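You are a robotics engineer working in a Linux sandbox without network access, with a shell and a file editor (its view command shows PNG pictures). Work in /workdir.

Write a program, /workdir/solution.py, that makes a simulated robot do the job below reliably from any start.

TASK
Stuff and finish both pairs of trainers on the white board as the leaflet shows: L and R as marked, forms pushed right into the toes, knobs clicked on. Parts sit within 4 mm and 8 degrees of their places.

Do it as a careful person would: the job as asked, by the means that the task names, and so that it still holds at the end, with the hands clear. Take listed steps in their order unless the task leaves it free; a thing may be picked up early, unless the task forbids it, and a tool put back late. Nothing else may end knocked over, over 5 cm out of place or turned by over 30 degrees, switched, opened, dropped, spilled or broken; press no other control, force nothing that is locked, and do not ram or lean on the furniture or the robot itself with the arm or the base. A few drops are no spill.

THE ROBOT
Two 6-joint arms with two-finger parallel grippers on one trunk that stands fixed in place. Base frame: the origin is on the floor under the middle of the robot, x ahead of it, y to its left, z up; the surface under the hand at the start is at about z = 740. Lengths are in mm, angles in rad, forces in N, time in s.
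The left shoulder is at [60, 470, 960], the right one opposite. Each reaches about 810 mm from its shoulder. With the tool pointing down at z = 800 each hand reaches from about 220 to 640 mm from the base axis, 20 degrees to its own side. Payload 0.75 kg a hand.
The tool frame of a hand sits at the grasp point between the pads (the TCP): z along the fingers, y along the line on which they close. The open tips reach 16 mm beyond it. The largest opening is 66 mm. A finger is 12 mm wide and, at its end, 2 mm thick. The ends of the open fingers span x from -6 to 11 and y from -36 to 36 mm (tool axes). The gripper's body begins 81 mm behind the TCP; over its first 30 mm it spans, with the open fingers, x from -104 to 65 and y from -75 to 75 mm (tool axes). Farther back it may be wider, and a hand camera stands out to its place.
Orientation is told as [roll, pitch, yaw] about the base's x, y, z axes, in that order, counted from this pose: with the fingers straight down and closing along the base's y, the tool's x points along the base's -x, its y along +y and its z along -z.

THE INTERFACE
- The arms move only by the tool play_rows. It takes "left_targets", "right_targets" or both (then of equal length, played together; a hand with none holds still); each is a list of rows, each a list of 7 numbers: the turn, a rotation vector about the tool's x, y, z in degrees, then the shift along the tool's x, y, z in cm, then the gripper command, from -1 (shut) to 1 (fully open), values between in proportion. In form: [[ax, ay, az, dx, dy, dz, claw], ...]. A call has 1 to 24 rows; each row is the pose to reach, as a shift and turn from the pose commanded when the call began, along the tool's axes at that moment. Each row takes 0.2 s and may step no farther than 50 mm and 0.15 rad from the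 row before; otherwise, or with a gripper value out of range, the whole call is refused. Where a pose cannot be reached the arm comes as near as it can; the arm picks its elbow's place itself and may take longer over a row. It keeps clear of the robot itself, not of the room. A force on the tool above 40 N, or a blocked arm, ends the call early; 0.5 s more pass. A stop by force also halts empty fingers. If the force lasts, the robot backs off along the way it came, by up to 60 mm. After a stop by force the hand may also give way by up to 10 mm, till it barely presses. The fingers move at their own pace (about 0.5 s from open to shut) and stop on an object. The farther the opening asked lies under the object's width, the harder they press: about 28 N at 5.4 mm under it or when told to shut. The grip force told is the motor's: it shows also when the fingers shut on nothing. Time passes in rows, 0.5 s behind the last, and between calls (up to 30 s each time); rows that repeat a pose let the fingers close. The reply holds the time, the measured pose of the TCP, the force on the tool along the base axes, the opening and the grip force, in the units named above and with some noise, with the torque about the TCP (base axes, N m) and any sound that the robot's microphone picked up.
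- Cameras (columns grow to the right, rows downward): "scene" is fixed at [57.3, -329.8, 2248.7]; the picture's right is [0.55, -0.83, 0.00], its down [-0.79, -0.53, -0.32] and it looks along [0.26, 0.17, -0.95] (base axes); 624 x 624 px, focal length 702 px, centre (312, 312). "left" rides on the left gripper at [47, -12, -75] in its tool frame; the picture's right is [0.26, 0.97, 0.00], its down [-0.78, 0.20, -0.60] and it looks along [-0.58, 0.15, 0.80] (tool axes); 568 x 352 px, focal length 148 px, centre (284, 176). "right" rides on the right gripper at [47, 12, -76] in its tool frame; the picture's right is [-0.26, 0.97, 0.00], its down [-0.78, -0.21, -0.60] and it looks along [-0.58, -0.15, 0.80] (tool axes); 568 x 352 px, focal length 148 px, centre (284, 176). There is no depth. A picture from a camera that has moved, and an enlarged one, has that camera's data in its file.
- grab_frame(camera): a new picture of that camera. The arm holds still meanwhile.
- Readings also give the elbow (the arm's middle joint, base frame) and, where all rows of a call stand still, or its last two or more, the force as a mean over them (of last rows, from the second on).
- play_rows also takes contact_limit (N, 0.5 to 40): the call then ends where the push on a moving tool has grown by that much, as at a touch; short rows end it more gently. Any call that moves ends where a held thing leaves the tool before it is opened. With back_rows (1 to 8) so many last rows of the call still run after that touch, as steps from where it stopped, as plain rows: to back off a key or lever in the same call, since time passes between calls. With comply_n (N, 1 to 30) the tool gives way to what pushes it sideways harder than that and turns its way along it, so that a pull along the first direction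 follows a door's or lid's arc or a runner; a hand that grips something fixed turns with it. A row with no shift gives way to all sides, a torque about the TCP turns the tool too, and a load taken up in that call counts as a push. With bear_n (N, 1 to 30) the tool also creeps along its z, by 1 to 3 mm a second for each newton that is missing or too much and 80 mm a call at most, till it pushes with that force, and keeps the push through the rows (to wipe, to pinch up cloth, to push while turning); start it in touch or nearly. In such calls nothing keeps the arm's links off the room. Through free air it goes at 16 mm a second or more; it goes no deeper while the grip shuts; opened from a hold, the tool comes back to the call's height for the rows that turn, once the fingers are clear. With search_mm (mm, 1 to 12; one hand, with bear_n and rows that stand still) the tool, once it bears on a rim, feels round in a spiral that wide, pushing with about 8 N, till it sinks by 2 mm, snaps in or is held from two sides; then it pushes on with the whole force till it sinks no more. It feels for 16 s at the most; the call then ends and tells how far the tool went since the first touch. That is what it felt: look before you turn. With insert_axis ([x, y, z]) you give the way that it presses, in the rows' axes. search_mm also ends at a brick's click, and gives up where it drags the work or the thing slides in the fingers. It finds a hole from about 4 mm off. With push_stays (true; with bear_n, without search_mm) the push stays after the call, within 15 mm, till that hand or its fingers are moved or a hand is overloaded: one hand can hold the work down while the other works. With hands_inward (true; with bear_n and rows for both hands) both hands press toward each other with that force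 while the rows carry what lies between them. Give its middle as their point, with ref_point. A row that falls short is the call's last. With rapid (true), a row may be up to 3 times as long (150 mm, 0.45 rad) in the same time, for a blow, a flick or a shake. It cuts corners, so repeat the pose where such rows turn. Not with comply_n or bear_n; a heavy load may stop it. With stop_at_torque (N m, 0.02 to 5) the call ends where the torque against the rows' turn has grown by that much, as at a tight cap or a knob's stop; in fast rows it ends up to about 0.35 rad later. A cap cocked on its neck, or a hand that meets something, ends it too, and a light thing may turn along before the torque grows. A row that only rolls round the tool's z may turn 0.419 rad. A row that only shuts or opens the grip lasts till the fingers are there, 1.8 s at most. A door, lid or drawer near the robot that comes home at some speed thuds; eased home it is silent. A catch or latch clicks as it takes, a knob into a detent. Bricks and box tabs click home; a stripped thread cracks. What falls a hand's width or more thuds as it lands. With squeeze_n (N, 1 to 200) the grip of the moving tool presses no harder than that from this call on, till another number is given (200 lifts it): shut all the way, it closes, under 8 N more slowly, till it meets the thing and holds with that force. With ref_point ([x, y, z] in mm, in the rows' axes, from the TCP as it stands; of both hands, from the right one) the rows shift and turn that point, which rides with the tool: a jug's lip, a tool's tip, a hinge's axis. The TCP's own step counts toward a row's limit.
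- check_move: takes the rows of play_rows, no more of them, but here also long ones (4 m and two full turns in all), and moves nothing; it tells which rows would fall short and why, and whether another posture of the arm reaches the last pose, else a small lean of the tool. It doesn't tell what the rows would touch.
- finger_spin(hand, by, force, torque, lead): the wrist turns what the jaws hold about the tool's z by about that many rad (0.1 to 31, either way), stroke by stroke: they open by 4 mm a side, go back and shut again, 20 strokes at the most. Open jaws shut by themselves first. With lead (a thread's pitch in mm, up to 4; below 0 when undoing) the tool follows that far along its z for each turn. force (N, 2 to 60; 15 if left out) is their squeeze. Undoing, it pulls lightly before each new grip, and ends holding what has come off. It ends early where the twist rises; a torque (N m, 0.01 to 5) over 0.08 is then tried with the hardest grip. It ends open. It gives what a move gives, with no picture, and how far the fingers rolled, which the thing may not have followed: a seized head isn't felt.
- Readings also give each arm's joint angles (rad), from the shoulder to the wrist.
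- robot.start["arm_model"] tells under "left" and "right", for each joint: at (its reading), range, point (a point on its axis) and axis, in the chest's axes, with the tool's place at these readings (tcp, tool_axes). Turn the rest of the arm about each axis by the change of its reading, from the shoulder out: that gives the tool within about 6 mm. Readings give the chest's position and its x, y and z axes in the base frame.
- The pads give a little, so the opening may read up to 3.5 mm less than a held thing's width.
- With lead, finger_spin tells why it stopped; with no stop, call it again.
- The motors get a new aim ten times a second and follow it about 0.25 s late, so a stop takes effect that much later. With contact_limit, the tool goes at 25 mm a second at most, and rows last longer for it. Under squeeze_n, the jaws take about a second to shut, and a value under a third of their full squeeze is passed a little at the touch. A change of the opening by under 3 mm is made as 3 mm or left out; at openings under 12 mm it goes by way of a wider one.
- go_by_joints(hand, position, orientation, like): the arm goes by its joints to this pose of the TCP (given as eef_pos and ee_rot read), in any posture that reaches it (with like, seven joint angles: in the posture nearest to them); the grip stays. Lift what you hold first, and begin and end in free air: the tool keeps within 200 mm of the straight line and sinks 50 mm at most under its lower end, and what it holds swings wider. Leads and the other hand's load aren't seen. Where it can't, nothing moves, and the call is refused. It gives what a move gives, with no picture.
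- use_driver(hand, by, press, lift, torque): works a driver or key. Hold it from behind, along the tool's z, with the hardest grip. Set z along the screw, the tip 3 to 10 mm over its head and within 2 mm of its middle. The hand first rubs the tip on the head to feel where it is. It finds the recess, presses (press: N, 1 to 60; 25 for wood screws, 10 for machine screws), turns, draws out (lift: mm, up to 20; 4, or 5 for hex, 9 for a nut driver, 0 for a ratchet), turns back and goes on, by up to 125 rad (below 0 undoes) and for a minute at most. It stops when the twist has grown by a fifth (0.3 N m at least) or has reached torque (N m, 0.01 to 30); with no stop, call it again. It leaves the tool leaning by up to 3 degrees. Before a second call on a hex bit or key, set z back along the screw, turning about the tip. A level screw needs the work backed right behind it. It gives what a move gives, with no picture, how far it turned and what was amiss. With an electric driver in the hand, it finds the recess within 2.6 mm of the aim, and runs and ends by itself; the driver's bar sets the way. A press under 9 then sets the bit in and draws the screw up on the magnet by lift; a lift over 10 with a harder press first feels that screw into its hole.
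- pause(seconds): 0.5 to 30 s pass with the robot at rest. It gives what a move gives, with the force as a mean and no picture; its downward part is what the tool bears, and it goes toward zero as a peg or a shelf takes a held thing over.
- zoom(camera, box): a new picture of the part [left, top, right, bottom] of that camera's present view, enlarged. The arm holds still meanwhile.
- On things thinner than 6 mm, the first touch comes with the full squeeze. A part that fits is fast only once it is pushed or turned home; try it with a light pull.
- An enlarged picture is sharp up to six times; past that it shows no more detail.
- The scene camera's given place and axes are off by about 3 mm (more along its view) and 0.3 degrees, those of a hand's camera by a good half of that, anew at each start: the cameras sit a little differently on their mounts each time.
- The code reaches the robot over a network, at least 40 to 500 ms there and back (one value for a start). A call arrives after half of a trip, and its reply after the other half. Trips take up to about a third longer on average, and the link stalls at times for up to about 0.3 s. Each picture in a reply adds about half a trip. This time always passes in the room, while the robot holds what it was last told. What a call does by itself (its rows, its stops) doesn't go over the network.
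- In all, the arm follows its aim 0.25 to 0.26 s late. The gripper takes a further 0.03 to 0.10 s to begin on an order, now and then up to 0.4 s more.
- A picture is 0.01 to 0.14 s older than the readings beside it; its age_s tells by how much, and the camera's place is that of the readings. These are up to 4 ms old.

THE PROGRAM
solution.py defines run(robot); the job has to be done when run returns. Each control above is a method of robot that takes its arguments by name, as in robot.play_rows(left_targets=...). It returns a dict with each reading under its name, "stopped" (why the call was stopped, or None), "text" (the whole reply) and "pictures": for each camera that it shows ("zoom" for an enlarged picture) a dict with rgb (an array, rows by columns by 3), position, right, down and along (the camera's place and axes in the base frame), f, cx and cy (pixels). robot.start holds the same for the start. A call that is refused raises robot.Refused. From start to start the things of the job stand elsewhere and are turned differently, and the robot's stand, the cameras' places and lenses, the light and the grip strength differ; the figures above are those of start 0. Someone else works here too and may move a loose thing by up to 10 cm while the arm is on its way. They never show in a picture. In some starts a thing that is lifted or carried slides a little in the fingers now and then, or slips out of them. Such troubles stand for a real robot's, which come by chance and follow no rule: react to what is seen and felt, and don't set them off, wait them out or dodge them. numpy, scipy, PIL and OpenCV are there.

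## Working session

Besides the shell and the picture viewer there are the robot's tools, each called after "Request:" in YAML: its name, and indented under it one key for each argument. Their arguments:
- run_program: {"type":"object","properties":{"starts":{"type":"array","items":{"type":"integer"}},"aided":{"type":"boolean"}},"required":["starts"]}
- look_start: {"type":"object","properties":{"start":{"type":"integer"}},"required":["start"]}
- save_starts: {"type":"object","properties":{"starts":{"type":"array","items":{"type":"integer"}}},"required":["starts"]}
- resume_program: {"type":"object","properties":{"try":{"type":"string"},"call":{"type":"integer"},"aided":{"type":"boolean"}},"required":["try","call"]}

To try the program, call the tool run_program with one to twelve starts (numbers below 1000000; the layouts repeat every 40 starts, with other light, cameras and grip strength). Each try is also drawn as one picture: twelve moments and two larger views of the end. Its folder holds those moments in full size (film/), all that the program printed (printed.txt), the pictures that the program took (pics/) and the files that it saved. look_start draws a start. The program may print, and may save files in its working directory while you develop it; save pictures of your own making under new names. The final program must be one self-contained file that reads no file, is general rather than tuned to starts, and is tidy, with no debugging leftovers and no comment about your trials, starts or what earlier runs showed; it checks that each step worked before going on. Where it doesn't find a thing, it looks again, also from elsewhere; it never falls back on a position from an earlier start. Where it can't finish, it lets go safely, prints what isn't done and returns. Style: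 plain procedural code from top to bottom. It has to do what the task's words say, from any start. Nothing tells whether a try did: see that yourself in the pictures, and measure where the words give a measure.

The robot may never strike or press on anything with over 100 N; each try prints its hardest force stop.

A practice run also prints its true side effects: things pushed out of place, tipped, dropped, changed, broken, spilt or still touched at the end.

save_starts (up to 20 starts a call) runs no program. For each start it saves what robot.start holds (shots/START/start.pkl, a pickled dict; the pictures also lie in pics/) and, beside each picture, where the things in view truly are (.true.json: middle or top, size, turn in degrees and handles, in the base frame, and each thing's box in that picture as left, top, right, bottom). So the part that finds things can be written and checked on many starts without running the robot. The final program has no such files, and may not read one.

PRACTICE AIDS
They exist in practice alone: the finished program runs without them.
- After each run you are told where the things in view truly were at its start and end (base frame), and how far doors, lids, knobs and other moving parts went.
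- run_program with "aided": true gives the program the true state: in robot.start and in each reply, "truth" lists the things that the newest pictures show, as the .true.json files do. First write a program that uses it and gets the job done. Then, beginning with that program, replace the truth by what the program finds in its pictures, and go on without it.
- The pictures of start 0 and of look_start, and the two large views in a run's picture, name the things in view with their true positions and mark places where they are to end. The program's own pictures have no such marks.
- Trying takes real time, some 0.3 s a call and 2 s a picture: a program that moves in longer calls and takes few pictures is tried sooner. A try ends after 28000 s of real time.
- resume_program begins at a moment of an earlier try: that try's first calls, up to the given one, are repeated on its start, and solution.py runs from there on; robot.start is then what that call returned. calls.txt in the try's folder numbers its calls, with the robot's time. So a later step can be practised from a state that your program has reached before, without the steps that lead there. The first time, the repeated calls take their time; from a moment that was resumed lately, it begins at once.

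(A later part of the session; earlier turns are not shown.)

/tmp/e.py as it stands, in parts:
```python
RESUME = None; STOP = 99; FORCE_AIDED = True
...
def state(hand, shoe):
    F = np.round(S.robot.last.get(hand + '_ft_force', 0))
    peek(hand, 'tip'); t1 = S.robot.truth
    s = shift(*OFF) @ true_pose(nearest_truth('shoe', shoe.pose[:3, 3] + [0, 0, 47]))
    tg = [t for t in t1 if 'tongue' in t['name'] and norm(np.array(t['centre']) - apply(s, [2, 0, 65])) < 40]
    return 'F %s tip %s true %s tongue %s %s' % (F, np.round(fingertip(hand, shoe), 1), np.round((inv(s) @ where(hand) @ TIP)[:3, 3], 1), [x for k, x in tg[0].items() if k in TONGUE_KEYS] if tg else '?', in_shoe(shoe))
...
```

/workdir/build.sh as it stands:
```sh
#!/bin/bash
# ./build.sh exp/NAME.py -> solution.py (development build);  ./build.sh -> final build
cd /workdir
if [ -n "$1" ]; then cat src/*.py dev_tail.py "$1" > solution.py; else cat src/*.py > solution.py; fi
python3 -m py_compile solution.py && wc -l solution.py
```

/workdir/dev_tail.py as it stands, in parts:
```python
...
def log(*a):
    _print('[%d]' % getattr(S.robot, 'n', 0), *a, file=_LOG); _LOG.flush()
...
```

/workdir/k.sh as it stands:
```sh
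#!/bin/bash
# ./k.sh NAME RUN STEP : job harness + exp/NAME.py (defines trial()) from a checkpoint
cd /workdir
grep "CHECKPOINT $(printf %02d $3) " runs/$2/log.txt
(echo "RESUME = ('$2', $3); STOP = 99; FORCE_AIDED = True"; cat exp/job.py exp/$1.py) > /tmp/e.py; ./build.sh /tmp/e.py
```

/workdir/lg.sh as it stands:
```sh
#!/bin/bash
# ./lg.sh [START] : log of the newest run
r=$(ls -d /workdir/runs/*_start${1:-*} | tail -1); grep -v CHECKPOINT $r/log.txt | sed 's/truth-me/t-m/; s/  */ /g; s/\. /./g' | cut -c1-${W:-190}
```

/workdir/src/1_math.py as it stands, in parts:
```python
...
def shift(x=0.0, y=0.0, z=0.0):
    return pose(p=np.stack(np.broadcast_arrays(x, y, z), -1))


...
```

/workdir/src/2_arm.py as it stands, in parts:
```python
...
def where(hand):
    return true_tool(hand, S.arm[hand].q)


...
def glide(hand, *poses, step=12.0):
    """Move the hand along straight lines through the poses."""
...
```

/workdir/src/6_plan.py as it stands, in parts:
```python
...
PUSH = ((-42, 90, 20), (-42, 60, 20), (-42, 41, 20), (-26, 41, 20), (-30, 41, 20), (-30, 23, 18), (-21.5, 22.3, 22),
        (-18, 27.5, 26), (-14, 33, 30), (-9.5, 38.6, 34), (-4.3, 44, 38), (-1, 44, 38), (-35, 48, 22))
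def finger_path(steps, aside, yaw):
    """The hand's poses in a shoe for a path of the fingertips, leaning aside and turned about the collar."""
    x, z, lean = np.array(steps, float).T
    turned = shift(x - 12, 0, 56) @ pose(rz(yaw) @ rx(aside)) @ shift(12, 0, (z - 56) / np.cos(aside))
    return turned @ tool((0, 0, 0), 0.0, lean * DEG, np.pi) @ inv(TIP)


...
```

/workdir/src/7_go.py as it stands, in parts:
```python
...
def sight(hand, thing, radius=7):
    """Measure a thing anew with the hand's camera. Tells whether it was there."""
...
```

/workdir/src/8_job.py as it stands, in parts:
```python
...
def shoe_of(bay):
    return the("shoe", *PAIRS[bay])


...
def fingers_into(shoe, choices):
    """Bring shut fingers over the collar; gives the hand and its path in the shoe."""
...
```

Request:
run_program:
  starts: [0,4,5,8,9,11]
  aided: true

```text
start 0: the program ran to its end; ended at 1044 s after 697 calls; force stops 0; side effects: none; picture: runs/052_start0/film.png
truly, at the start (base frame, mm): small black trainer middle [519.0, -297.0, 787.0], turned -91.0 degrees; small shoe form middle [325.0, 401.0, 756.0], turned 115.0 degrees; small black trainer middle [537.0, 396.0, 787.0], turned -108.0 degrees; small shoe form middle [346.0, 266.0, 756.0], turned -178.0 degrees; small orange trainer middle [518.0, 232.0, 787.0], turned -83.0 degrees; small shoe form middle [343.0, -305.0, 756.0], turned -3.0 degrees; small orange trainer middle [615.0, -448.0, 787.0], turned 75.0 degrees; small shoe form middle [412.0, -503.0, 756.0], turned -51.0 degrees; black size ring middle [330.0, -93.0, 747.0], turned 17.0 degrees; orange size ring middle [291.0, -39.0, 747.0], turned -9.0 degrees; yellow lot card middle [306.0, -212.0, 782.0],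 turned -7.0 degrees; lacing knob middle [340.0, 165.0, 746.0], turned -17.0 degrees; lacing knob middle [315.0, 103.0, 746.0], turned -178.0 degrees; lacing knob middle [274.0, 27.0, 746.0], turned -160.0 degrees; lacing knob middle [344.0, -41.0, 746.0], turned 88.0 degrees; small orange left trainer tongue middle [520.0, 233.0, 805.0], turned to 0.0 degrees (shut -40.0, open 75.0)
truly, at the end (base frame, mm): small black trainer middle [490.0, 116.0, 795.0], turned -92.0 degrees; small shoe form middle [535.0, 14.0, 783.0], turned -91.0 degrees; small black trainer middle [490.0, 17.0, 795.0], turned -91.0 degrees; small shoe form middle [537.0, 112.0, 783.0], turned -93.0 degrees; small orange trainer middle [493.0, -82.0, 798.0], turned -94.0 degrees; small shoe form middle [537.0, -183.0, 783.0], turned -88.0 degrees; small orange trainer middle [490.0, -183.0, 795.0], turned -91.0 degrees; small shoe form middle [536.0, -82.0, 782.0], turned -92.0 degrees; black size ring middle [376.0, 65.0, 763.0], turned 34.0 degrees; orange size ring middle [377.0, -134.0, 763.0], turned 51.0 degrees; yellow lot card middle [606.0, -37.0, 793.0], turned -90.0 degrees; lacing knob middle [532.0, 115.0, 822.0], turned -18.0 degrees; lacing knob middle [531.0, 16.0, 822.0], turned 81.0 degrees; lacing knob middle [536.0, -84.0, 822.0], turned -163.0 degrees; lacing knob middle [531.0, -184.0, 822.0], turned 88.0 degrees
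truly, parts that move: small orange left trainer tongue turns from -40 (shut) to 75 (open) degrees: 0 at the start, -0.2 to 51.7 on the way, -0 at the end; small black left trainer tongue turns from -40 (shut) to 75 (open) degrees: 0 at the start, -0.3 to 54.5 on the way, 0.5 at the end; small black right trainer tongue turns from -40 (shut) to 75 (open) degrees: 0 at the start, -0.2 to 52.6 on the way, 0.2 at the end; small orange right trainer tongue turns from -40 (shut) to 75 (open) degrees: 0 at the start, -0.3 to 53.6 on the way, 1 at the end

start 4: the program ran to its end; ended at 1206 s after 708 calls; force stops 0; side effects: none; picture: runs/052_start4/film.png
truly, at the start (base frame, mm): small black trainer middle [555.0, -238.0, 787.0], turned -92.0 degrees; small shoe form middle [279.0, 430.0, 756.0], turned 134.0 degrees; small black trainer middle [517.0, 418.0, 787.0], turned -78.0 degrees; small shoe form middle [322.0, 282.0, 756.0], turned 176.0 degrees; small orange trainer middle [518.0, 279.0, 787.0], turned -86.0 degrees; small shoe form middle [348.0, -262.0, 756.0], turned 30.0 degrees; small orange trainer middle [535.0, -459.0, 787.0], turned -37.0 degrees; small shoe form middle [346.0, -470.0, 756.0], turned 162.0 degrees; black size ring middle [324.0, -105.0, 747.0], turned 1.0 degrees; orange size ring middle [315.0, -33.0, 747.0], turned 50.0 degrees; yellow lot card middle [312.0, -163.0, 782.0], turned -5.0 degrees; lacing knob middle [339.0, 122.0, 746.0], turned -93.0 degrees; lacing knob middle [312.0, 194.0, 746.0], turned 67.0 degrees; lacing knob middle [335.0, 60.0, 746.0], turned 130.0 degrees; lacing knob middle [283.0, 55.0, 746.0], turned -167.0 degrees; card stand middle [312.0, -163.0, 749.0], turned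 -5.0 degrees
truly, at the end (base frame, mm): small black trainer middle [490.0, 165.0, 795.0], turned -90.0 degrees; small shoe form middle [533.0, 63.0, 783.0], turned -92.0 degrees; small black trainer middle [489.0, 65.0, 795.0], turned -91.0 degrees; small shoe form middle [537.0, 162.0, 783.0], turned -92.0 degrees; small orange trainer middle [494.0, -31.0, 798.0], turned -93.0 degrees; small shoe form middle [536.0, -32.0, 782.0], turned -92.0 degrees; small orange trainer middle [489.0, -134.0, 795.0], turned -91.0 degrees; small shoe form middle [537.0, -132.0, 783.0], turned -89.0 degrees; black size ring middle [376.0, 115.0, 763.0], turned 32.0 degrees; orange size ring middle [377.0, -85.0, 763.0], turned 54.0 degrees; yellow lot card middle [604.0, 14.0, 794.0], turned -90.0 degrees; lacing knob middle [530.0, 64.0, 822.0], turned -93.0 degrees; lacing knob middle [531.0, 165.0, 822.0], turned 67.0 degrees; lacing knob middle [537.0, -33.0, 822.0], turned 143.0 degrees; lacing knob middle [531.0, -135.0, 822.0], turned -169.0 degrees
truly, parts that move: small orange left trainer tongue turns from -40 (shut) to 75 (open) degrees: 0 at the start, -0.3 to 54.2 on the way, -0 at the end; small black left trainer tongue turns from -40 (shut) to 75 (open) degrees: 0 at the start, -0.3 to 54 on the way, 1.1 at the end; small black right trainer tongue turns from -40 (shut) to 75 (open) degrees: 0 at the start, -0.3 to 53.4 on the way, 0.4 at the end; small orange right trainer tongue turns from -40 (shut) to 75 (open) degrees: 0 at the start, -0.3 to 53.5 on the way, 0.9 at the end

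start 5: the program ran to its end; ended at 1035 s after 570 calls; force stops 0; side effects: none; picture: runs/052_start5/film.png
truly, at the start (base frame, mm): small black trainer middle [595.0, -205.0, 787.0], turned -94.0 degrees; small shoe form middle [388.0, 520.0, 756.0], turned 73.0 degrees; small black trainer middle [555.0, 537.0, 787.0], turned -160.0 degrees; small shoe form middle [351.0, 362.0, 756.0], turned -8.0 degrees; small orange trainer middle [598.0, 357.0, 787.0], turned -88.0 degrees; small shoe form middle [390.0, -206.0, 756.0], turned 9.0 degrees; small orange trainer middle [526.0, -325.0, 787.0], turned -88.0 degrees; small shoe form middle [401.0, -468.0, 756.0], turned 161.0 degrees; black size ring middle [310.0, -232.0, 747.0], turned 147.0 degrees; orange size ring middle [366.0, 19.0, 747.0], turned -58.0 degrees; yellow lot card middle [351.0, -101.0, 782.0], turned 5.0 degrees; lacing knob middle [376.0, 238.0, 746.0], turned 94.0 degrees; lacing knob middle [337.0, 184.0, 746.0], turned -103.0 degrees; lacing knob middle [335.0, 135.0, 746.0], turned -5.0 degrees; lacing knob middle [395.0, 102.0, 746.0], turned 97.0 degrees; card stand middle [351.0, -101.0, 749.0], turned 5.0 degrees
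truly, at the end (base frame, mm): small black trainer middle [540.0, 215.0, 795.0], turned -89.0 degrees; small shoe form middle [586.0, 114.0, 783.0], turned -89.0 degrees; small black trainer middle [540.0, 114.0, 795.0], turned -89.0 degrees; small shoe form middle [587.0, 212.0, 783.0], turned -91.0 degrees; small orange trainer middle [546.0, 12.0, 795.0], turned -89.0 degrees; small shoe form middle [390.0, -206.0, 756.0], turned 9.0 degrees; small orange trainer middle [539.0, -86.0, 795.0], turned -90.0 degrees; small shoe form middle [509.0, 13.0, 807.0], turned -86.0 degrees; black size ring middle [310.0, -232.0, 747.0], turned 147.0 degrees; orange size ring middle [366.0, 19.0, 747.0], turned -58.0 degrees; yellow lot card middle [351.0, -101.0, 782.0], turned 5.0 degrees; lacing knob middle [376.0, 238.0, 746.0], turned 94.0 degrees; lacing knob middle [337.0, 184.0, 746.0], turned -103.0 degrees; lacing knob middle [335.0, 135.0, 746.0], turned -5.0 degrees; lacing knob middle [395.0, 102.0, 746.0], turned 97.0 degrees
truly, parts that move: small orange left trainer tongue turns from -40 (shut) to 75 (open) degrees: 0 at the start, -40 to 0.4 on the way, -11.1 at the end; small black left trainer tongue turns from -40 (shut) to 75 (open) degrees: 0 at the start, 0 to 37 on the way, 1.6 at the end; small black right trainer tongue turns from -40 (shut) to 75 (open) degrees: 0 at the start, -0.6 to 54 on the way, 1.3 at the end; small orange right trainer tongue turns from -40 (shut) to 75 (open) degrees: 0 at the start, 0 to 0.3 on the way, 0.2 at the end
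Trouble: the left arm was stopped: stopped in row 4 (left hand): the held thing left the tool; the commanded pose is now the measured one
Trouble: the form does not move in the orange L shoe
Trouble: the orange L shoe is not where it was
Trouble: the orange L shoe is not where it was
Trouble: the orange L shoe is not where it was
Trouble: the orange L shoe is not where it was
FAILED at 15 a form in the toe of the orange L trainer

start 8: the program ran to its end; ended at 1190 s after 687 calls; force stops 0; side effects: none; picture: runs/052_start8/film.png
truly, at the start (base frame, mm): small black trainer middle [527.0, -297.0, 787.0], turned -93.0 degrees; small shoe form middle [325.0, 417.0, 756.0], turned -136.0 degrees; small black trainer middle [523.0, 445.0, 787.0], turned -93.0 degrees; small shoe form middle [314.0, 283.0, 756.0], turned 167.0 degrees; small orange trainer middle [498.0, 274.0, 787.0], turned -81.0 degrees; small shoe form middle [344.0, -252.0, 756.0], turned 8.0 degrees; small orange trainer middle [565.0, -475.0, 787.0], turned 131.0 degrees; small shoe form middle [337.0, -443.0, 756.0], turned 0.0 degrees; black size ring middle [271.0, 72.0, 747.0], turned 27.0 degrees; orange size ring middle [262.0, -80.0, 747.0], turned -49.0 degrees; yellow lot card middle [300.0, -155.0, 782.0], turned 7.0 degrees; lacing knob middle [290.0, 196.0, 746.0], turned -88.0 degrees; lacing knob middle [290.0, 143.0, 746.0], turned -67.0 degrees; lacing knob middle [332.0, 74.0, 746.0], turned -53.0 degrees; lacing knob middle [332.0, -83.0, 746.0], turned -74.0 degrees; small black left trainer tongue middle [529.0, -297.0, 805.0], turned to 0.0 degrees (shut -40.0, open 75.0)
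truly, at the end (base frame, mm): small black trainer middle [490.0, 164.0, 795.0], turned -90.0 degrees; small shoe form middle [535.0, 65.0, 783.0], turned -91.0 degrees; small black trainer middle [489.0, 65.0, 795.0], turned -90.0 degrees; small shoe form middle [538.0, 163.0, 783.0], turned -93.0 degrees; small orange trainer middle [490.0, -35.0, 795.0], turned -91.0 degrees; small shoe form middle [532.0, -33.0, 783.0], turned -91.0 degrees; small orange trainer middle [490.0, -134.0, 795.0], turned -90.0 degrees; black size ring middle [376.0, 115.0, 763.0], turned 131.0 degrees; orange size ring middle [376.0, -85.0, 763.0], turned 41.0 degrees; yellow lot card middle [604.0, 15.0, 794.0], turned 90.0 degrees; lacing knob middle [530.0, 65.0, 822.0], turned -13.0 degrees; lacing knob middle [531.0, 164.0, 822.0], turned -67.0 degrees; lacing knob middle [531.0, -36.0, 822.0], turned -55.0 degrees; lacing knob middle [531.0, -135.0, 822.0], turned 120.0 degrees
truly, parts that move: small black left trainer tongue turns from -40 (shut) to 75 (open) degrees: 0 at the start, -0.6 to 52.5 on the way, 0.9 at the end; small orange left trainer tongue turns from -40 (shut) to 75 (open) degrees: 0 at the start, -0.1 to 50.2 on the way, 0.1 at the end; small black right trainer tongue turns from -40 (shut) to 75 (open) degrees: 0 at the start, -0.2 to 52.3 on the way, 0.8 at the end; small orange right trainer tongue turns from -40 (shut) to 75 (open) degrees: 0 at the start, -0.4 to 54.2 on the way, 0.7 at the end

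start 9: the program ran to its end; ended at 1132 s after 748 calls; force stops 0; side effects: none; picture: runs/052_start9/film.png
truly, at the start (base frame, mm): small black trainer middle [491.0, -357.0, 787.0], turned 80.0 degrees; small shoe form middle [369.0, 351.0, 756.0], turned 157.0 degrees; small black trainer middle [560.0, 343.0, 787.0], turned 108.0 degrees; small shoe form middle [338.0, 193.0, 756.0], turned -168.0 degrees; small orange trainer middle [534.0, 177.0, 787.0], turned -98.0 degrees; small shoe form middle [314.0, -373.0, 756.0], turned 5.0 degrees; small orange trainer middle [489.0, -556.0, 787.0], turned 180.0 degrees; small shoe form middle [349.0, -532.0, 756.0], turned 82.0 degrees; black size ring middle [339.0, -186.0, 747.0], turned -42.0 degrees; orange size ring middle [283.0, -181.0, 747.0], turned -95.0 degrees; yellow lot card middle [298.0, -252.0, 782.0], turned 0.0 degrees; lacing knob middle [322.0, 91.0, 746.0], turned 58.0 degrees; lacing knob middle [286.0, 38.0, 746.0], turned 100.0 degrees; lacing knob middle [344.0, 7.0, 746.0], turned -3.0 degrees; lacing knob middle [336.0, -72.0, 746.0], turned -59.0 degrees; small black left trainer tongue middle [489.0, -357.0, 805.0], turned to 0.0 degrees (shut -40.0, open 75.0)
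truly, at the end (base frame, mm): small black trainer middle [490.0, 65.0, 795.0], turned -91.0 degrees; small shoe form middle [537.0, -32.0, 783.0], turned -87.0 degrees; small black trainer middle [490.0, -34.0, 795.0], turned -89.0 degrees; small shoe form middle [537.0, 60.0, 783.0], turned -91.0 degrees; small orange trainer middle [491.0, -134.0, 795.0], turned -92.0 degrees; small shoe form middle [534.0, -133.0, 783.0], turned -90.0 degrees; small orange trainer middle [489.0, -235.0, 795.0], turned -91.0 degrees; black size ring middle [378.0, 15.0, 763.0], turned -7.0 degrees; orange size ring middle [377.0, -184.0, 763.0], turned -15.0 degrees; yellow lot card middle [606.0, -86.0, 793.0], turned 90.0 degrees; lacing knob middle [531.0, -34.0, 822.0], turned 58.0 degrees; lacing knob middle [531.0, 65.0, 822.0], turned -47.0 degrees; lacing knob middle [530.0, -236.0, 822.0], turned -4.0 degrees; lacing knob middle [532.0, -135.0, 822.0], turned -61.0 degrees
truly, parts that move: small black left trainer tongue turns from -40 (shut) to 75 (open) degrees: 0 at the start, -0.1 to 54.2 on the way, 0.4 at the end; small orange right trainer tongue turns from -40 (shut) to 75 (open) degrees: 0 at the start, -0.3 to 53.8 on the way, 1 at the end; small orange left trainer tongue turns from -40 (shut) to 75 (open) degrees: 0 at the start, -0.3 to 54.3 on the way, -0 at the end; small black right trainer tongue turns from -40 (shut) to 75 (open) degrees: 0 at the start, 0 to 42.3 on the way, 0.6 at the end

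start 11: the program ran to its end; ended at 1225 s after 620 calls; force stops 0; side effects: none; picture: runs/052_start11/film.png
truly, at the start (base frame, mm): small black trainer middle [492.0, -325.0, 787.0], turned 89.0 degrees; small shoe form middle [319.0, 404.0, 756.0], turned 15.0 degrees; small black trainer middle [609.0, 369.0, 787.0], turned 76.0 degrees; small shoe form middle [281.0, 261.0, 756.0], turned -167.0 degrees; small orange trainer middle [451.0, 217.0, 787.0], turned 94.0 degrees; small shoe form middle [285.0, -380.0, 756.0], turned 68.0 degrees; small orange trainer middle [477.0, -515.0, 787.0], turned 41.0 degrees; small shoe form middle [291.0, -547.0, 756.0], turned 19.0 degrees; black size ring middle [213.0, 32.0, 747.0], turned 74.0 degrees; orange size ring middle [283.0, -45.0, 747.0], turned -138.0 degrees; yellow lot card middle [261.0, -254.0, 782.0], turned -4.0 degrees; lacing knob middle [281.0, 149.0, 746.0], turned 36.0 degrees; lacing knob middle [264.0, 78.0, 746.0], turned -76.0 degrees; lacing knob middle [291.0, 12.0, 746.0], turned 172.0 degrees; lacing knob middle [237.0, -128.0, 746.0], turned 165.0 degrees; small black left trainer tongue middle [490.0, -326.0, 805.0], turned to 0.0 degrees (shut -40.0, open 75.0)
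truly, at the end (base frame, mm): small black trainer middle [440.0, 115.0, 795.0], turned -91.0 degrees; small shoe form middle [486.0, 112.0, 783.0], turned -90.0 degrees; small black trainer middle [441.0, 17.0, 795.0], turned -91.0 degrees; small shoe form middle [487.0, 16.0, 783.0], turned -91.0 degrees; small orange trainer middle [439.0, -86.0, 795.0], turned -90.0 degrees; small shoe form middle [486.0, -181.0, 783.0], turned -89.0 degrees; small orange trainer middle [439.0, -185.0, 795.0], turned -90.0 degrees; small shoe form middle [485.0, -86.0, 783.0], turned -89.0 degrees; black size ring middle [213.0, 32.0, 747.0], turned 74.0 degrees; orange size ring middle [283.0, -45.0, 747.0], turned -138.0 degrees; yellow lot card middle [261.0, -254.0, 782.0], turned -4.0 degrees; lacing knob middle [482.0, 16.0, 822.0], turned -67.0 degrees; lacing knob middle [482.0, 115.0, 822.0], turned -76.0 degrees; lacing knob middle [291.0, 12.0, 746.0], turned 172.0 degrees; lacing knob middle [237.0, -128.0, 746.0], turned 165.0 degrees; white arch shank middle [313.0, 1010.0, 745.0], turned 0.0 degrees
truly, parts that move: small black left trainer tongue turns from -40 (shut) to 75 (open) degrees: 0 at the start, -0.3 to 53.5 on the way, 0.6 at the end; small orange left trainer tongue turns from -40 (shut) to 75 (open) degrees: 0 at the start, -0.4 to 50.9 on the way, 1.6 at the end; small orange right trainer tongue turns from -40 (shut) to 75 (open) degrees: 0 at the start, -0.2 to 52.9 on the way, 1.1 at the end; small black right trainer tongue turns from -40 (shut) to 75 (open) degrees: 0 at the start, -2.5 to 53.3 on the way, -0 at the end
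Trouble: the left arm was stopped: stopped in row 5 (left hand): the held thing left the tool; the commanded pose is now the measured one
Trouble: the knob is not where it was
Trouble: the knob is not where it was
Trouble: the knob is not where it was
Trouble: the knob is not where it was
Trouble: the knob is not where it was
FAILED at 26 a knob on the orange L trainer
```

View /workdir/runs/052_start0/film.png

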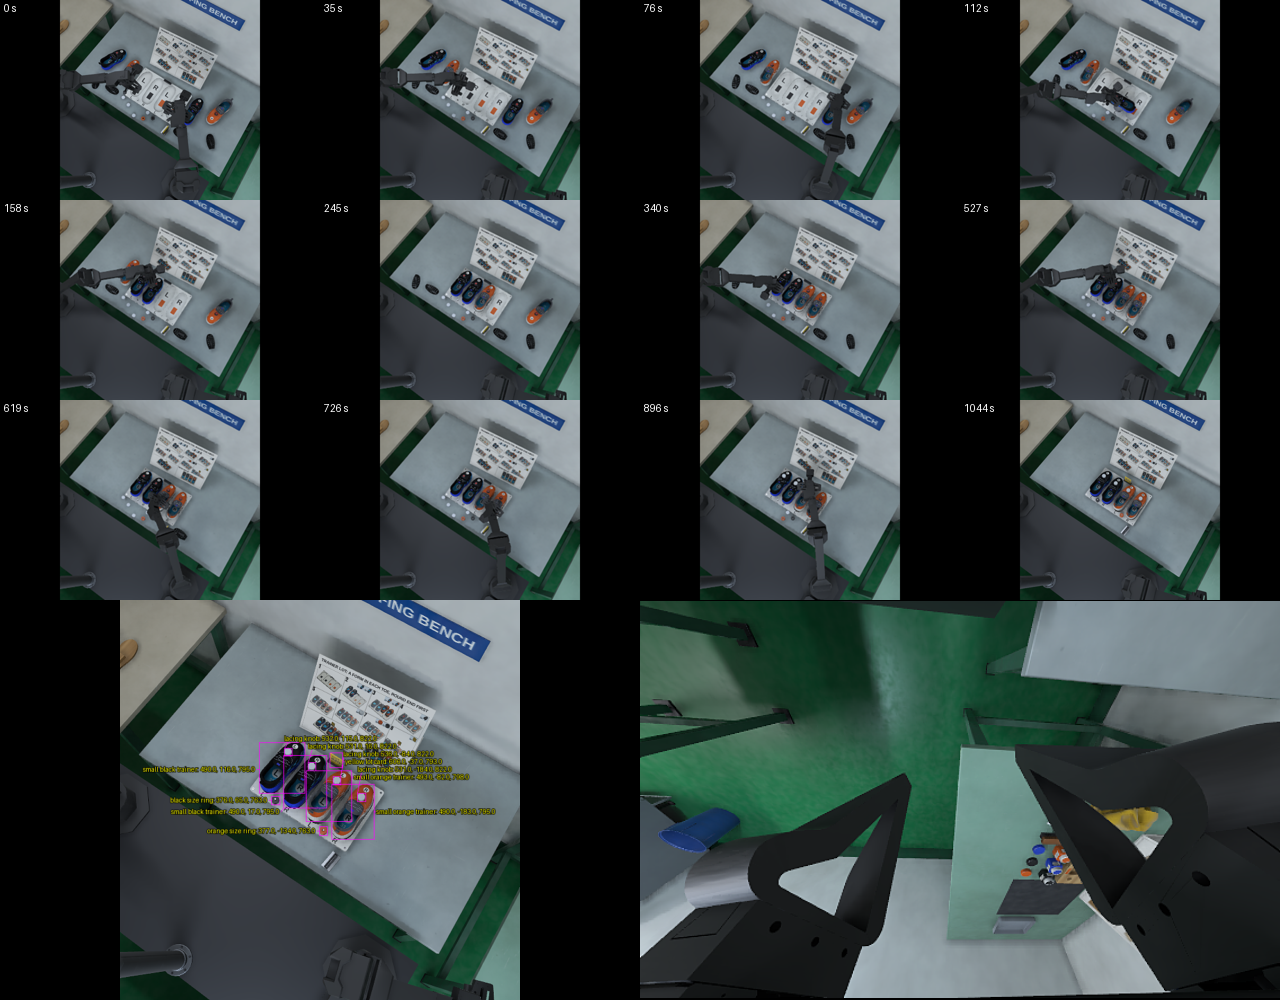

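```bash
cd /workdir && for s in 0 4 8 9 11; do echo == $s; ./lg.sh $s | grep -E "END|lookout|AFTER" | grep -v "form \[-3" | awk '/lookout/{n++; next} {print} END{print "lookouts", n}' | grep -E "END|lookouts"; done; ./lg.sh 0 | sed -n '/STEP 27/,/STEP 28/p'
```

```text
== 0
[697] END black R shoe shoe (3.2 51.7 8.0 @-1.1) tilt 0 form [45.-2.35.] yaw 0 tilt 0
[697] END black L shoe shoe (3.4 150.7 8.0 @-2.1) tilt 0 form [47.-2.35.] yaw -1 tilt 0
[697] END orange R shoe shoe (2.8 -148.3 8.0 @-1.1) tilt 0 form [47.1.35.] yaw 3 tilt 0
[697] END orange L shoe shoe (6.0 -47.3 3.0 @-4.1) tilt 4 form [43.3.39.] yaw 2 tilt 4
[697] END black size ring (-110.7 99.9 16.0 @123.9) 0
[697] END orange size ring (-110.1 -99.1 16.0 @140.9) 0
[697] END yellow lot card (119.1 -2.6 16.0 @-0.1) 0
[697] END lacing knob (45.4 149.6 76.0 @71.9) 0
[697] END lacing knob (44.2 50.6 76.0 @170.9) 0
[697] END lacing knob (49.0 -49.4 75.0 @-73.1) 4
[697] END lacing knob (43.8 -149.4 76.0 @177.9) 0
lookouts 
== 4
[708] END black R shoe shoe (2.0 49.2 8.0 @-1.1) tilt 0 form [44.-1.35.] yaw -1 tilt 0
[708] END orange L shoe shoe (6.8 -46.8 3.0 @-3.1) tilt 4 form [42.1.39.] yaw 1 tilt 4
[708] END black L shoe shoe (3.1 149.2 8.0 @-0.1) tilt 0 form [47.-3.35.] yaw -2 tilt 0
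[708] END orange R shoe shoe (1.6 -149.8 8.0 @-1.1) tilt 0 form [48.3.35.] yaw 2 tilt 0
[708] END black size ring (-110.9 99.4 16.0 @121.9) 0
[708] END orange size ring (-110.3 -100.6 16.0 @143.9) 0
[708] END yellow lot card (116.9 -2.0 16.0 @-0.1) 4
[708] END lacing knob (43.0 48.1 76.0 @-3.1) 0
[708] END lacing knob (44.1 149.1 76.0 @156.9) 0
[708] END lacing knob (49.8 -48.9 75.0 @-127.1) 4
[708] END lacing knob (43.6 -150.9 76.0 @-79.1) 0
lookouts 
== 8
[687] END black L shoe shoe (3.1 149.0 8.0 @-0.1) tilt 0 form [48.-1.35.] yaw -3 tilt 0
[687] END black R shoe shoe (2.0 50.0 8.0 @-0.1) tilt 0 form [46.0.35.] yaw -1 tilt 0
[687] END orange R shoe shoe (2.8 -149.0 8.0 @-0.1) tilt 0 form [47.2.35.] yaw 0 tilt 0
[687] END orange L shoe shoe (2.9 -50.0 8.0 @-1.1) tilt 0 form [42.3.35.] yaw 0 tilt 0
[687] END black size ring (-110.9 100.2 16.0 @-139.1) 0
[687] END orange size ring (-111.1 -99.8 16.0 @130.9) 0
[687] END yellow lot card (117.0 -0.1 16.0 @179.9) 3
[687] END lacing knob (43.0 50.0 76.0 @76.9) 0
[687] END lacing knob (44.1 149.0 76.0 @22.9) 0
[687] END lacing knob (43.9 -51.0 76.0 @34.9) 0
[687] END lacing knob (43.8 -150.0 76.0 @-150.1) 0
lookouts 
== 9
[748] END black R shoe shoe (2.9 50.7 8.0 @0.9) tilt 0 form [47.1.35.] yaw 2 tilt 0
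[748] END black L shoe shoe (3.0 149.7 8.0 @-1.1) tilt 0 form [47.-4.35.] yaw 0 tilt 0
[748] END orange L shoe shoe (3.8 -49.3 8.0 @-2.1) tilt 0 form [43.3.35.] yaw 2 tilt 0
[748] END orange R shoe shoe (1.7 -150.3 8.0 @-1.1) tilt 0 form [47.2.35.] yaw 3 tilt 0
[748] END black size ring (-109.1 99.8 16.0 @82.9) 0
[748] END orange size ring (-110.3 -99.2 16.0 @74.9) 0
[748] END yellow lot card (118.8 -1.4 16.0 @179.9) 0
[748] END lacing knob (43.9 50.7 76.0 @147.9) 0
[748] END lacing knob (44.0 149.7 76.0 @42.9) 0
[748] END lacing knob (42.7 -151.3 76.0 @85.9) 0
[748] END lacing knob (44.8 -50.3 76.0 @28.9) 0
lookouts 
== 11
[620] END black L shoe shoe (3.5 149.5 8.0 @-1.2) tilt 0 form [46.-2.35.] yaw 1 tilt 0
[620] END black R shoe shoe (4.2 51.4 8.0 @-1.2) tilt 0 form [46.-0.35.] yaw 0 tilt 0
[620] END orange R shoe shoe (1.4 -150.5 8.0 @-0.2) tilt 0 form [47.4.35.] yaw 1 tilt 0
[620] END orange L shoe shoe (1.8 -51.5 8.0 @-0.2) tilt 0 form [46.0.35.] yaw 1 tilt 0
[620] END black size ring (-223.8 67.3 0.0 @163.8) 0
[620] END orange size ring (-154.0 -10.0 0.0 @-48.2) 0
[620] END yellow lot card (-176.8 -218.9 5.0 @85.8) 0
[620] END lacing knob (45.2 50.3 76.0 @22.8) 0
[620] END lacing knob (45.5 149.3 76.0 @13.8) 0
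[620] END lacing knob (-145.8 47.0 0.0 @-98.2) 0
[620] END lacing knob (-200.3 -92.8 0.0 @-105.2) 0
lookouts 
[604] STEP 27 seat_shoe (2,) cpu 23
[604] leg orange L shoe cost 3.0 [('r', 33, '(3.3 -50.0 8.0 @0.0)')]
[606] sight orange L shoe True 109/144 (2.8 -51.0 8.0 @0.5) moved [ 0.2 -0.4] t-m [ 0.2 -1.3 -0.] yaw 0.4 tilt 0/0
[606] STEP 28 click_knob (3,) cpu 23
```

```bash
cd /workdir && for s in 0 4 8 9; do echo == $s; ./lg.sh $s | awk '/STEP .* push_form/{f=1} /STEP .* put_form|STEP .* click_knob/{f=0} f' | grep -E "fingers|tip|AFTER|held|let go" | sed 's/shoe shoe//' | cut -c1-110 | tr '\n' ' ' | sed 's/\(\[[0-9]*\] fingers\)/\n\1/g; s/\[[0-9]*\] //g'; echo;  ./lg.sh $s | awk '/STEP .* click_knob/{f=1} f' | grep AFTER; done
```

```text
== 0

fingers 0.0 left [0.0.0.] tip [-43.3 -0.7 40.8] tip [-29.3 -1.3 23.8] AFTER shoe (10.4 146.6 7.0 @3.9) tilt 1 form [48.-2.37.] yaw -1 tilt 1 let go dp [ 0.6 -0.2 -0.2] dr [ 0.-0.2 -0.] 18.7 
fingers 0.0 left [0.0.0.] tip [-42.3 -0.4 40.4] tip [-29.-0.7 23.] AFTER shoe (10.2 47.6 8.0 @2.9) tilt 0 form [46.-1.35.] yaw 0 tilt 0 let go dp [ 0.6 -1.7 0.9] dr [-0.2 -0.2 -0.] 18.7 
fingers 0.0 right [0.0.0.] tip [-42.7 1.2 41.5] tip [-29.6 1.1 23.5] AFTER shoe (9.0 -47.3 8.0 @-1.1) tilt 0 form [45.1.35.] yaw 1 tilt 0 let go dp [ 0.6 -0.7 0.] dr [-0.1 0.0.1] 18.7 
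fingers 0.2 right [ 0.0.-7.] tip [-41.9 -0.2 41.7] tip [-27.8 -2.24.4] AFTER shoe (10.8 -148.4 8.0 @-1.1) tilt 0 form [48.1.35.] yaw 2 tilt 0 let go dp [-0.1 0.4 -0.2] dr [ 0.2 -0.-0.2] 18.7 
[525] AFTER shoe (5.4 147.7 8.0 @-0.1) tilt 0 form [47.-2.35.] yaw -1 tilt 0
[561] AFTER shoe (7.2 49.7 8.0 @-2.1) tilt 0 form [45.-2.35.] yaw 0 tilt 0
[604] AFTER shoe (3.0 -52.3 8.0 @0.9) tilt 0 form [44.1.35.] yaw 1 tilt 0
[627] AFTER shoe (2.8 -148.3 8.0 @-1.1) tilt 0 form [47.1.35.] yaw 3 tilt 0
== 4

fingers 0.0 left [0.0.0.] tip [-42.5 -0.9 41.1] tip [-29.0.1 22.9] AFTER shoe (9.1 146.2 8.0 @2.9) tilt 0 form [48.-4.35.] yaw -2 tilt 0 let go dp [0.1 0.5 0.4] dr [ 0.1 0.2 -0.2] 18.5 
fingers 0.0 left [0.0.0.] tip [-42.3 0.8 40.3] tip [-30.-0.3 23.] AFTER shoe (10.0 45.2 7.0 @1.9) tilt 1 form [44.-2.37.] yaw -1 tilt 1 let go dp [0.8 0.2 1.3] dr [-0.3 -0.2 0.3] 18.5 let go dp [ 0.3 -0.1 0.1] dr [ 0.3 0.-0.7] 18.5 
fingers 0.0 right [0.0.0.] tip [-41.6 -0.7 41.] tip [-30.1 0.7 24.4] AFTER shoe (8.8 -46.8 8.0 @-2.1) tilt 0 form [44.2.35.] yaw 1 tilt 0 let go dp [ 0.5 -0.4 -0.7] dr [0.2 0.0.1] 18.5 
fingers 0.2 right [ 0.0.-7.] tip [-41.8 -2.5 42.3] tip [-29.2 -1.1 25.9] AFTER shoe (10.6 -146.8 8.0 @-3.1) tilt 0 form [48.3.35.] yaw 3 tilt 0 let go dp [-0.1 0.3 0.8] dr [0.2 0.0.2] 18.5 
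[529] AFTER shoe (8.1 146.2 8.0 @-0.1) tilt 0 form [47.-2.35.] yaw -2 tilt 0
[565] AFTER shoe (2.0 49.2 8.0 @-1.1) tilt 0 form [44.-1.35.] yaw -1 tilt 0
[591] AFTER shoe (0.8 -50.8 8.0 @-0.1) tilt 0 form [43.2.35.] yaw 1 tilt 0
[633] AFTER shoe (6.6 -149.8 8.0 @-0.1) tilt 0 form [47.4.35.] yaw 1 tilt 0
== 8

fingers 0.0 left [0.0.0.] tip [-42.4 -1.3 41.4] tip [-29.2 -0.9 23.6] AFTER shoe (11.1 146.0 8.0 @1.9) tilt 0 form [48.-1.35.] yaw -3 tilt 0 let go dp [ 0.2 -0.9 0.5] dr [-0.2 -0.1 0.1] 18.7 let go dp [ 0.7 -0.2 -0.3] dr [-0.1 -0.1 0.4] 18.7 let go dp [-0.5 0.5 -0.4] dr [-0.4 0.1 0.9] 18.7 
fingers 0.0 left [0.0.0.] tip [-41.5 -0.4 40.5] tip [-29.7 -0.4 23.1] AFTER shoe (10.0 49.0 8.0 @1.9) tilt 0 form [45.0.35.] yaw -1 tilt 0 let go dp [ 0.5 0.1 -0.5] dr [ 0.-0.1 0.] 21.8 
fingers 0.0 right [0.0.0.] tip [-42.1 -0.9 40.] tip [-29.8 0.4 23.] AFTER shoe (9.9 -47.0 8.0 @-3.1) tilt 0 form [43.3.35.] yaw 1 tilt 0 let go dp [ 0.1 -0.6 0.5] dr [-0.2 -0.1 -0.] 18.7 
fingers 0.2 right [ 0.0.-7.] tip [-42.1 -1.5 41.4] tip [-29.-1.1 24.7] AFTER shoe (10.8 -146.0 8.0 @-2.1) tilt 0 form [48.2.35.] yaw 0 tilt 0 let go dp [ 0.2 -0.6 -0.2] dr [-0.0.1 0.] 18.7 
[514] AFTER shoe (5.1 147.0 8.0 @1.9) tilt 0 form [48.-2.35.] yaw -3 tilt 0
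[546] AFTER shoe (9.0 48.0 8.0 @-0.1) tilt 0 form [45.0.35.] yaw -1 tilt 0
[586] AFTER shoe (1.9 -51.0 8.0 @-0.1) tilt 0 form [43.3.35.] yaw 0 tilt 0
[607] AFTER shoe (4.8 -149.0 8.0 @-0.1) tilt 0 form [48.2.35.] yaw 0 tilt 0
== 9

fingers 0.0 left [0.0.0.] tip [-42.3 0.39.3] tip [-27.6 -1.3 23.4] AFTER shoe (11.0 145.7 8.0 @2.9) tilt 0 form [48.-4.35.] yaw -2 tilt 0 let go dp [ 0.6 -0.8 0.2] dr [-0.-0.0.2] 18.6 
fingers 0.0 right [0.0.0.] tip [-43.4 0.1 40.2] tip [-29.1.8 25.2] AFTER shoe (9.9 49.7 8.0 @0.9) tilt 0 form [48.2.35.] yaw 3 tilt 0 let go dp [-0.6 -0.1 -0.2] dr [-0.2 -0.0.2] 18.6 let go dp [-0.4 -0.7 0.2] dr [-0.3 0.1 0.2] 18.6 
fingers 0.0 right [0.0.0.] tip [-41.9 -1.5 41.4] tip [-30.2 0.6 24.2] AFTER shoe (9.8 -49.3 8.0 @-1.1) tilt 0 form [45.2.35.] yaw 2 tilt 0 let go dp [-0.9 0.0.1] dr [-0.0.3 -0.2] 18.6 
fingers 0.2 right [ 0.0.-7.] tip [-42.2 -2.2 42.1] tip [-27.2 -1.7 25.2] AFTER shoe (10.7 -146.3 8.0 @-3.1) tilt 0 form [48.2.35.] yaw 3 tilt 0 let go dp [-0.5 -0.6 0.5] dr [-0.2 0.2 0.4] 18.6 
[556] AFTER shoe (11.0 151.7 8.0 @-2.1) tilt 0 form [47.-4.35.] yaw -3 tilt 0
[622] AFTER shoe (2.9 50.7 8.0 @0.9) tilt 0 form [47.1.35.] yaw 2 tilt 0
[646] AFTER shoe (0.8 -47.3 8.0 @-0.1) tilt 0 form [45.1.35.] yaw 2 tilt 0
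[682] AFTER shoe (1.7 -150.3 8.0 @-1.1) tilt 0 form [47.2.35.] yaw 3 tilt 0
```

```bash
cd /workdir && cat > exp/f5.py <<'EOF'
def trial():
    bay = (RESUME[1] - 6) // 4
    shoe = shoe_of(bay)
    hand, path = fingers_into(shoe, [PUSH])
    glide(hand, *shoe.pose @ path[1:3], step=6); log('in', state(hand, shoe))
    glide(hand, shoe.pose @ path[3], step=4); log('level', state(hand, shoe))
    sight(hand, shoe)
    glide(hand, *shoe.pose @ path[4:6], step=3); log('low', state(hand, shoe))
    for i in range(6, 12):
        glide(hand, shoe.pose @ path[i], step=3); log(PUSH[i], state(hand, shoe))
    T = shoe.pose @ path[10] ; trim = np.zeros(3); aim = shoe.pose @ shift(1.5) @ path[10]
    for i in range(5):
        trim += np.clip(aim[:3, 3] - where(hand)[:3, 3], -4, 4)
        glide(hand, shift(*trim) @ aim, step=3); log('trim', np.round(trim, 1), state(hand, shoe))
    glide(hand, *shoe.pose @ path[[-1, 0]], step=7); log('out', state(hand, shoe))
EOF
./k.sh f5 052_start8 16
```

```text
[382] CHECKPOINT 16 call 382 clock 668.7
1877 solution.py
```

Request:
resume_program:
  try: "052_start8"
  call: 382
  aided: true

```text
start 8: the program ran to its end; ended at 703 s after 33 calls; force stops 0; side effects: none; picture: runs/053_start8/film.png
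truly, at the start (base frame, mm): small black trainer middle [527.0, -297.0, 787.0], turned -93.0 degrees; small shoe form middle [325.0, 417.0, 756.0], turned -136.0 degrees; small black trainer middle [523.0, 445.0, 787.0], turned -93.0 degrees; small shoe form middle [314.0, 283.0, 756.0], turned 167.0 degrees; small orange trainer middle [498.0, 274.0, 787.0], turned -81.0 degrees; small shoe form middle [344.0, -252.0, 756.0], turned 8.0 degrees; small orange trainer middle [565.0, -475.0, 787.0], turned 131.0 degrees; small shoe form middle [337.0, -443.0, 756.0], turned 0.0 degrees; black size ring middle [271.0, 72.0, 747.0], turned 27.0 degrees; orange size ring middle [262.0, -80.0, 747.0], turned -49.0 degrees; yellow lot card middle [300.0, -155.0, 782.0], turned 7.0 degrees; lacing knob middle [290.0, 196.0, 746.0], turned -88.0 degrees; lacing knob middle [290.0, 143.0, 746.0], turned -67.0 degrees; lacing knob middle [332.0, 74.0, 746.0], turned -53.0 degrees; lacing knob middle [332.0, -83.0, 746.0], turned -74.0 degrees; small black left trainer tongue middle [529.0, -297.0, 805.0], turned to 0.0 degrees (shut -40.0, open 75.0)
truly, at the end (base frame, mm): small black trainer middle [490.0, 163.0, 795.0], turned -89.0 degrees; small shoe form middle [536.0, 65.0, 783.0], turned -90.0 degrees; small black trainer middle [491.0, 64.0, 795.0], turned -89.0 degrees; small shoe form middle [538.0, 163.0, 783.0], turned -91.0 degrees; small orange trainer middle [497.0, -32.0, 795.0], turned -92.0 degrees; small shoe form middle [543.0, -32.0, 783.0], turned -92.0 degrees; small orange trainer middle [489.0, -135.0, 795.0], turned -90.0 degrees; small shoe form middle [337.0, -443.0, 756.0], turned 0.0 degrees; black size ring middle [271.0, 72.0, 747.0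], turned 27.0 degrees; orange size ring middle [262.0, -80.0, 747.0], turned -49.0 degrees; yellow lot card middle [300.0, -155.0, 782.0], turned 7.0 degrees; lacing knob middle [290.0, 196.0, 746.0], turned -88.0 degrees; lacing knob middle [290.0, 143.0, 746.0], turned -67.0 degrees; lacing knob middle [332.0, 74.0, 746.0], turned -53.0 degrees; lacing knob middle [332.0, -83.0, 746.0], turned -74.0 degrees; small orange left trainer tongue middle [499.0, -31.0, 813.0], turned to 2.5 degrees (shut -40.0, open 75.0)
truly, parts that move: small black left trainer tongue turns from -40 (shut) to 75 (open) degrees: 0 at the start, -0.6 to 52.5 on the way, 1.1 at the end; small black right trainer tongue turns from -40 (shut) to 75 (open) degrees: 0 at the start, -0.2 to 52.3 on the way, 1.2 at the end; small orange right trainer tongue turns from -40 (shut) to 75 (open) degrees: 0 at the start, 0 to 0.3 on the way, 0.3 at the end; small orange left trainer tongue turns from -40 (shut) to 75 (open) degrees: 0.5 at the start, 0.5 to 25.2 on the way, 2.5 at the end
```

```bash
cd /workdir && ./lg.sh 8
```

```text
[382] fingers 0.0 right [0.0.0.]
[384] sight orange L shoe True 102/111 (9.8 -46.0 8.0 @-2.4) moved [ 0.4 -0.3] t-m [ 0.1 -0.9 0.] yaw 0.4 tilt 0/0
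[386] tip [-43.3 -0.5 39.3]
[386] in F [-11.-15.4.] tip [-43.3 -0.5 39.3] true [-43.4 0.7 39.3] tongue [0.5] shoe (9.9 -47.0 8.0 @-2.1) tilt 0 form [29.4.35.] yaw 0 tilt 0
[388] tip [-26.5 0.7 40.4]
[388] level F [-14.-20.1.] tip [-26.5 0.7 40.4] true [-26.7 1.8 40.4] tongue [0.5] shoe (9.9 -47.0 8.0 @-2.1) tilt 0 form [30.4.35.] yaw 0 tilt 0
[389] sight orange L shoe True 72/79 (9.4 -45.9 8.0 @-2.1) moved [-0.4 0.2] t-m [ 0.5 -1.1 -0.] yaw 0.1 tilt 0/0
[391] tip [-29.6 1.23.5]
[391] low F [-15.-20.2.] tip [-29.6 1.23.5] true [-30.2 2.1 23.5] tongue [0.5] shoe (9.9 -47.0 8.0 @-2.1) tilt 0 form [30.4.35.] yaw 0 tilt 0
[393] tip [-21.6 0.6 23.8]
[393] (-21.5, 22.3, 22) F [16.21.-5.] tip [-21.6 0.6 23.8] true [-22.1 1.7 23.8] tongue [0.5] shoe (9.9 -47.0 8.0 @-2.1) tilt 0 form [32.4.35.] yaw 0 tilt 0
[395] tip [-17.8 0.6 28.4]
[395] (-18, 27.5, 26) F [16.20.-5.] tip [-17.8 0.6 28.4] true [-18.3 1.7 28.4] tongue [2.6] shoe (9.9 -47.0 8.0 @-2.1) tilt 0 form [35.4.35.] yaw 1 tilt 0
[397] tip [-15.2 0.3 33.]
[397] (-14, 33, 30) F [10.15.-6.] tip [-15.2 0.3 33.] true [-15.8 1.4 33.] tongue [5.7] shoe (9.9 -47.0 8.0 @-2.1) tilt 0 form [37.4.35.] yaw 1 tilt 0
[399] tip [-10.9 0.6 38.7]
[399] (-9.5, 38.6, 34) F [12.20.-7.] tip [-10.9 0.6 38.7] true [-11.4 1.7 38.7] tongue [11.9] shoe (9.9 -47.0 8.0 @-2.1) tilt 0 form [41.3.37.] yaw 2 tilt 3
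[401] tip [-5.8 0.7 44.9]
[401] (-4.3, 44, 38) F [ 6.7.-6.] tip [-5.8 0.7 44.9] true [-6.3 1.8 44.9] tongue [20.7] shoe (9.9 -47.0 8.0 @-2.1) tilt 0 form [43.3.41.] yaw 3 tilt 7
[403] tip [-2.7 0.9 44.2]
[403] (-1, 44, 38) F [-12.-15.4.] tip [-2.7 0.9 44.2] true [-3.2 2.44.2] tongue [24.7] shoe (9.9 -47.0 8.0 @-2.1) tilt 0 form [46.2.40.] yaw 2 tilt 7
[405] tip [-3.4 -1.2 44.7]
[405] trim [-0.2 -0.9 -0.2] F [13.20.-6.] tip [-3.4 -1.2 44.7] true [-3.9 -0.1 44.7] tongue [23.9] shoe (9.9 -47.0 8.0 @-2.1) tilt 0 form [46.1.40.] yaw 2 tilt 7
[407] tip [-1.8 0.5 43.3]
[407] trim [ 0.4 0.3 -1.] F [-11.-16.4.] tip [-1.8 0.5 43.3] true [-2.3 1.6 43.3] tongue [25.0] shoe (9.9 -47.0 8.0 @-2.1) tilt 0 form [48.1.39.] yaw 1 tilt 6
[409] tip [-3.5 -0.3 44.8]
[409] trim [-0.6 -0.2 -0.3] F [11.18.-8.] tip [-3.5 -0.3 44.8] true [-4.0.8 44.8] tongue [23.7] shoe (9.9 -47.0 8.0 @-2.1) tilt 0 form [48.1.38.] yaw 2 tilt 5
[411] tip [-4.5 1.42.7]
[411] trim [ 0.0.1 -1.1] F [-11.-17.4.] tip [-4.5 1.42.7] true [-5.1 2.1 42.7] tongue [20.0] shoe (9.9 -47.0 8.0 @-2.1) tilt 0 form [47.1.37.] yaw 1 tilt 3
[413] tip [-3.3 3.46.]
[413] trim [ 1.7 -1.0.2] F [ 1.7.-6.] tip [-3.3 3.46.] true [-3.8 4.1 46.] tongue [25.2] shoe (9.9 -47.0 8.0 @-2.1) tilt 0 form [48.2.39.] yaw 0 tilt 6
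[415] tip [-42.3 0.9 92.7]
[415] out F [-3.-3.-7.] tip [-42.3 0.9 92.7] true [-42.8 2.92.7] tongue [2.5] shoe (9.9 -47.0 8.0 @-2.1) tilt 0 form [46.2.35.] yaw 0 tilt 0
```

```bash
cd /workdir && cat > exp/f5.py <<'EOF'
def trial():
    bay = (RESUME[1] - 6) // 4
    shoe = shoe_of(bay)
    def at(x, z, lean): return shoe.pose @ finger_path([(x, z, lean)], 0., 0.)[0]
    hand, path = fingers_into(shoe, [PUSH])
    glide(hand, *shoe.pose @ path[1:3], step=6)
    glide(hand, shoe.pose @ path[3], step=4)
    sight(hand, shoe)
    glide(hand, *shoe.pose @ path[4:11], step=3); log('arc', state(hand, shoe))
    for p in ((-11, 44, 37), (-5, 43, 38), (-1, 43, 38), (1.5, 43, 38), (-11, 44, 37), (-5, 42, 38), (-1, 42, 38), (2, 42, 38), (5, 42, 38), (-11, 44, 37)):
        glide(hand, at(*p), step=3); log(p, state(hand, shoe))
    glide(hand, *shoe.pose @ path[[-1, 0]], step=7); log('out', state(hand, shoe))
EOF
./k.sh f5 052_start8 16
```

```text
[382] CHECKPOINT 16 call 382 clock 668.7
1874 solution.py
```

Request:
resume_program:
  try: "052_start8"
  call: 382
  aided: true

```text
start 8: the program ran to its end; ended at 706 s after 30 calls; force stops 0; side effects: none; picture: runs/054_start8/film.png
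truly, at the start (base frame, mm): small black trainer middle [527.0, -297.0, 787.0], turned -93.0 degrees; small shoe form middle [325.0, 417.0, 756.0], turned -136.0 degrees; small black trainer middle [523.0, 445.0, 787.0], turned -93.0 degrees; small shoe form middle [314.0, 283.0, 756.0], turned 167.0 degrees; small orange trainer middle [498.0, 274.0, 787.0], turned -81.0 degrees; small shoe form middle [344.0, -252.0, 756.0], turned 8.0 degrees; small orange trainer middle [565.0, -475.0, 787.0], turned 131.0 degrees; small shoe form middle [337.0, -443.0, 756.0], turned 0.0 degrees; black size ring middle [271.0, 72.0, 747.0], turned 27.0 degrees; orange size ring middle [262.0, -80.0, 747.0], turned -49.0 degrees; yellow lot card middle [300.0, -155.0, 782.0], turned 7.0 degrees; lacing knob middle [290.0, 196.0, 746.0], turned -88.0 degrees; lacing knob middle [290.0, 143.0, 746.0], turned -67.0 degrees; lacing knob middle [332.0, 74.0, 746.0], turned -53.0 degrees; lacing knob middle [332.0, -83.0, 746.0], turned -74.0 degrees; small black left trainer tongue middle [529.0, -297.0, 805.0], turned to 0.0 degrees (shut -40.0, open 75.0)
truly, at the end (base frame, mm): small black trainer middle [490.0, 163.0, 795.0], turned -89.0 degrees; small black trainer middle [491.0, 64.0, 795.0], turned -89.0 degrees; small shoe form middle [538.0, 163.0, 783.0], turned -91.0 degrees; small orange trainer middle [498.0, -32.0, 795.0], turned -93.0 degrees; small orange trainer middle [489.0, -135.0, 795.0], turned -90.0 degrees; small shoe form middle [337.0, -443.0, 756.0], turned 0.0 degrees; black size ring middle [271.0, 72.0, 747.0], turned 27.0 degrees; orange size ring middle [262.0, -80.0, 747.0], turned -49.0 degrees; yellow lot card middle [300.0, -155.0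, 782.0], turned 7.0 degrees; lacing knob middle [290.0, 196.0, 746.0], turned -88.0 degrees; lacing knob middle [290.0, 143.0, 746.0], turned -67.0 degrees; lacing knob middle [332.0, 74.0, 746.0], turned -53.0 degrees; lacing knob middle [332.0, -83.0, 746.0], turned -74.0 degrees; small orange left trainer tongue middle [500.0, -31.0, 813.0], turned to 2.5 degrees (shut -40.0, open 75.0); small black right trainer tongue middle [493.0, 64.0, 813.0], turned to 1.2 degrees (shut -40.0, open 75.0); small orange right trainer tongue middle [492.0, -136.0, 813.0], turned to 0.3 degrees (shut -40.0, open 75.0)
truly, parts that move: small black left trainer tongue turns from -40 (shut) to 75 (open) degrees: 0 at the start, 0 to 0 on the way, 0 at the end; small orange left trainer tongue turns from -40 (shut) to 75 (open) degrees: 0.5 at the start, 0.5 to 21.9 on the way, 2.5 at the end; small black right trainer tongue turns from -40 (shut) to 75 (open) degrees: 1.2 at the start, 1.2 to 1.2 on the way, 1.2 at the end; small orange right trainer tongue turns from -40 (shut) to 75 (open) degrees: 0.3 at the start, 0.3 to 0.3 on the way, 0.3 at the end
```

```bash
cd /workdir && ./lg.sh 8 | grep -v "\] tip"
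```

```text
[382] fingers 0.0 right [0.0.0.]
[384] sight orange L shoe True 95/109 (10.1 -46.1 8.0 @-2.4) moved [ 0.6 -0.4] t-m [-0.2 -0.8 -0.] yaw 0.4 tilt 0/0
[387] sight orange L shoe True 71/77 (9.7 -46.1 8.0 @-2.5) moved [-0.4 -0.] t-m [ 0.2 -0.8 -0.] yaw 0.4 tilt 0/0
```

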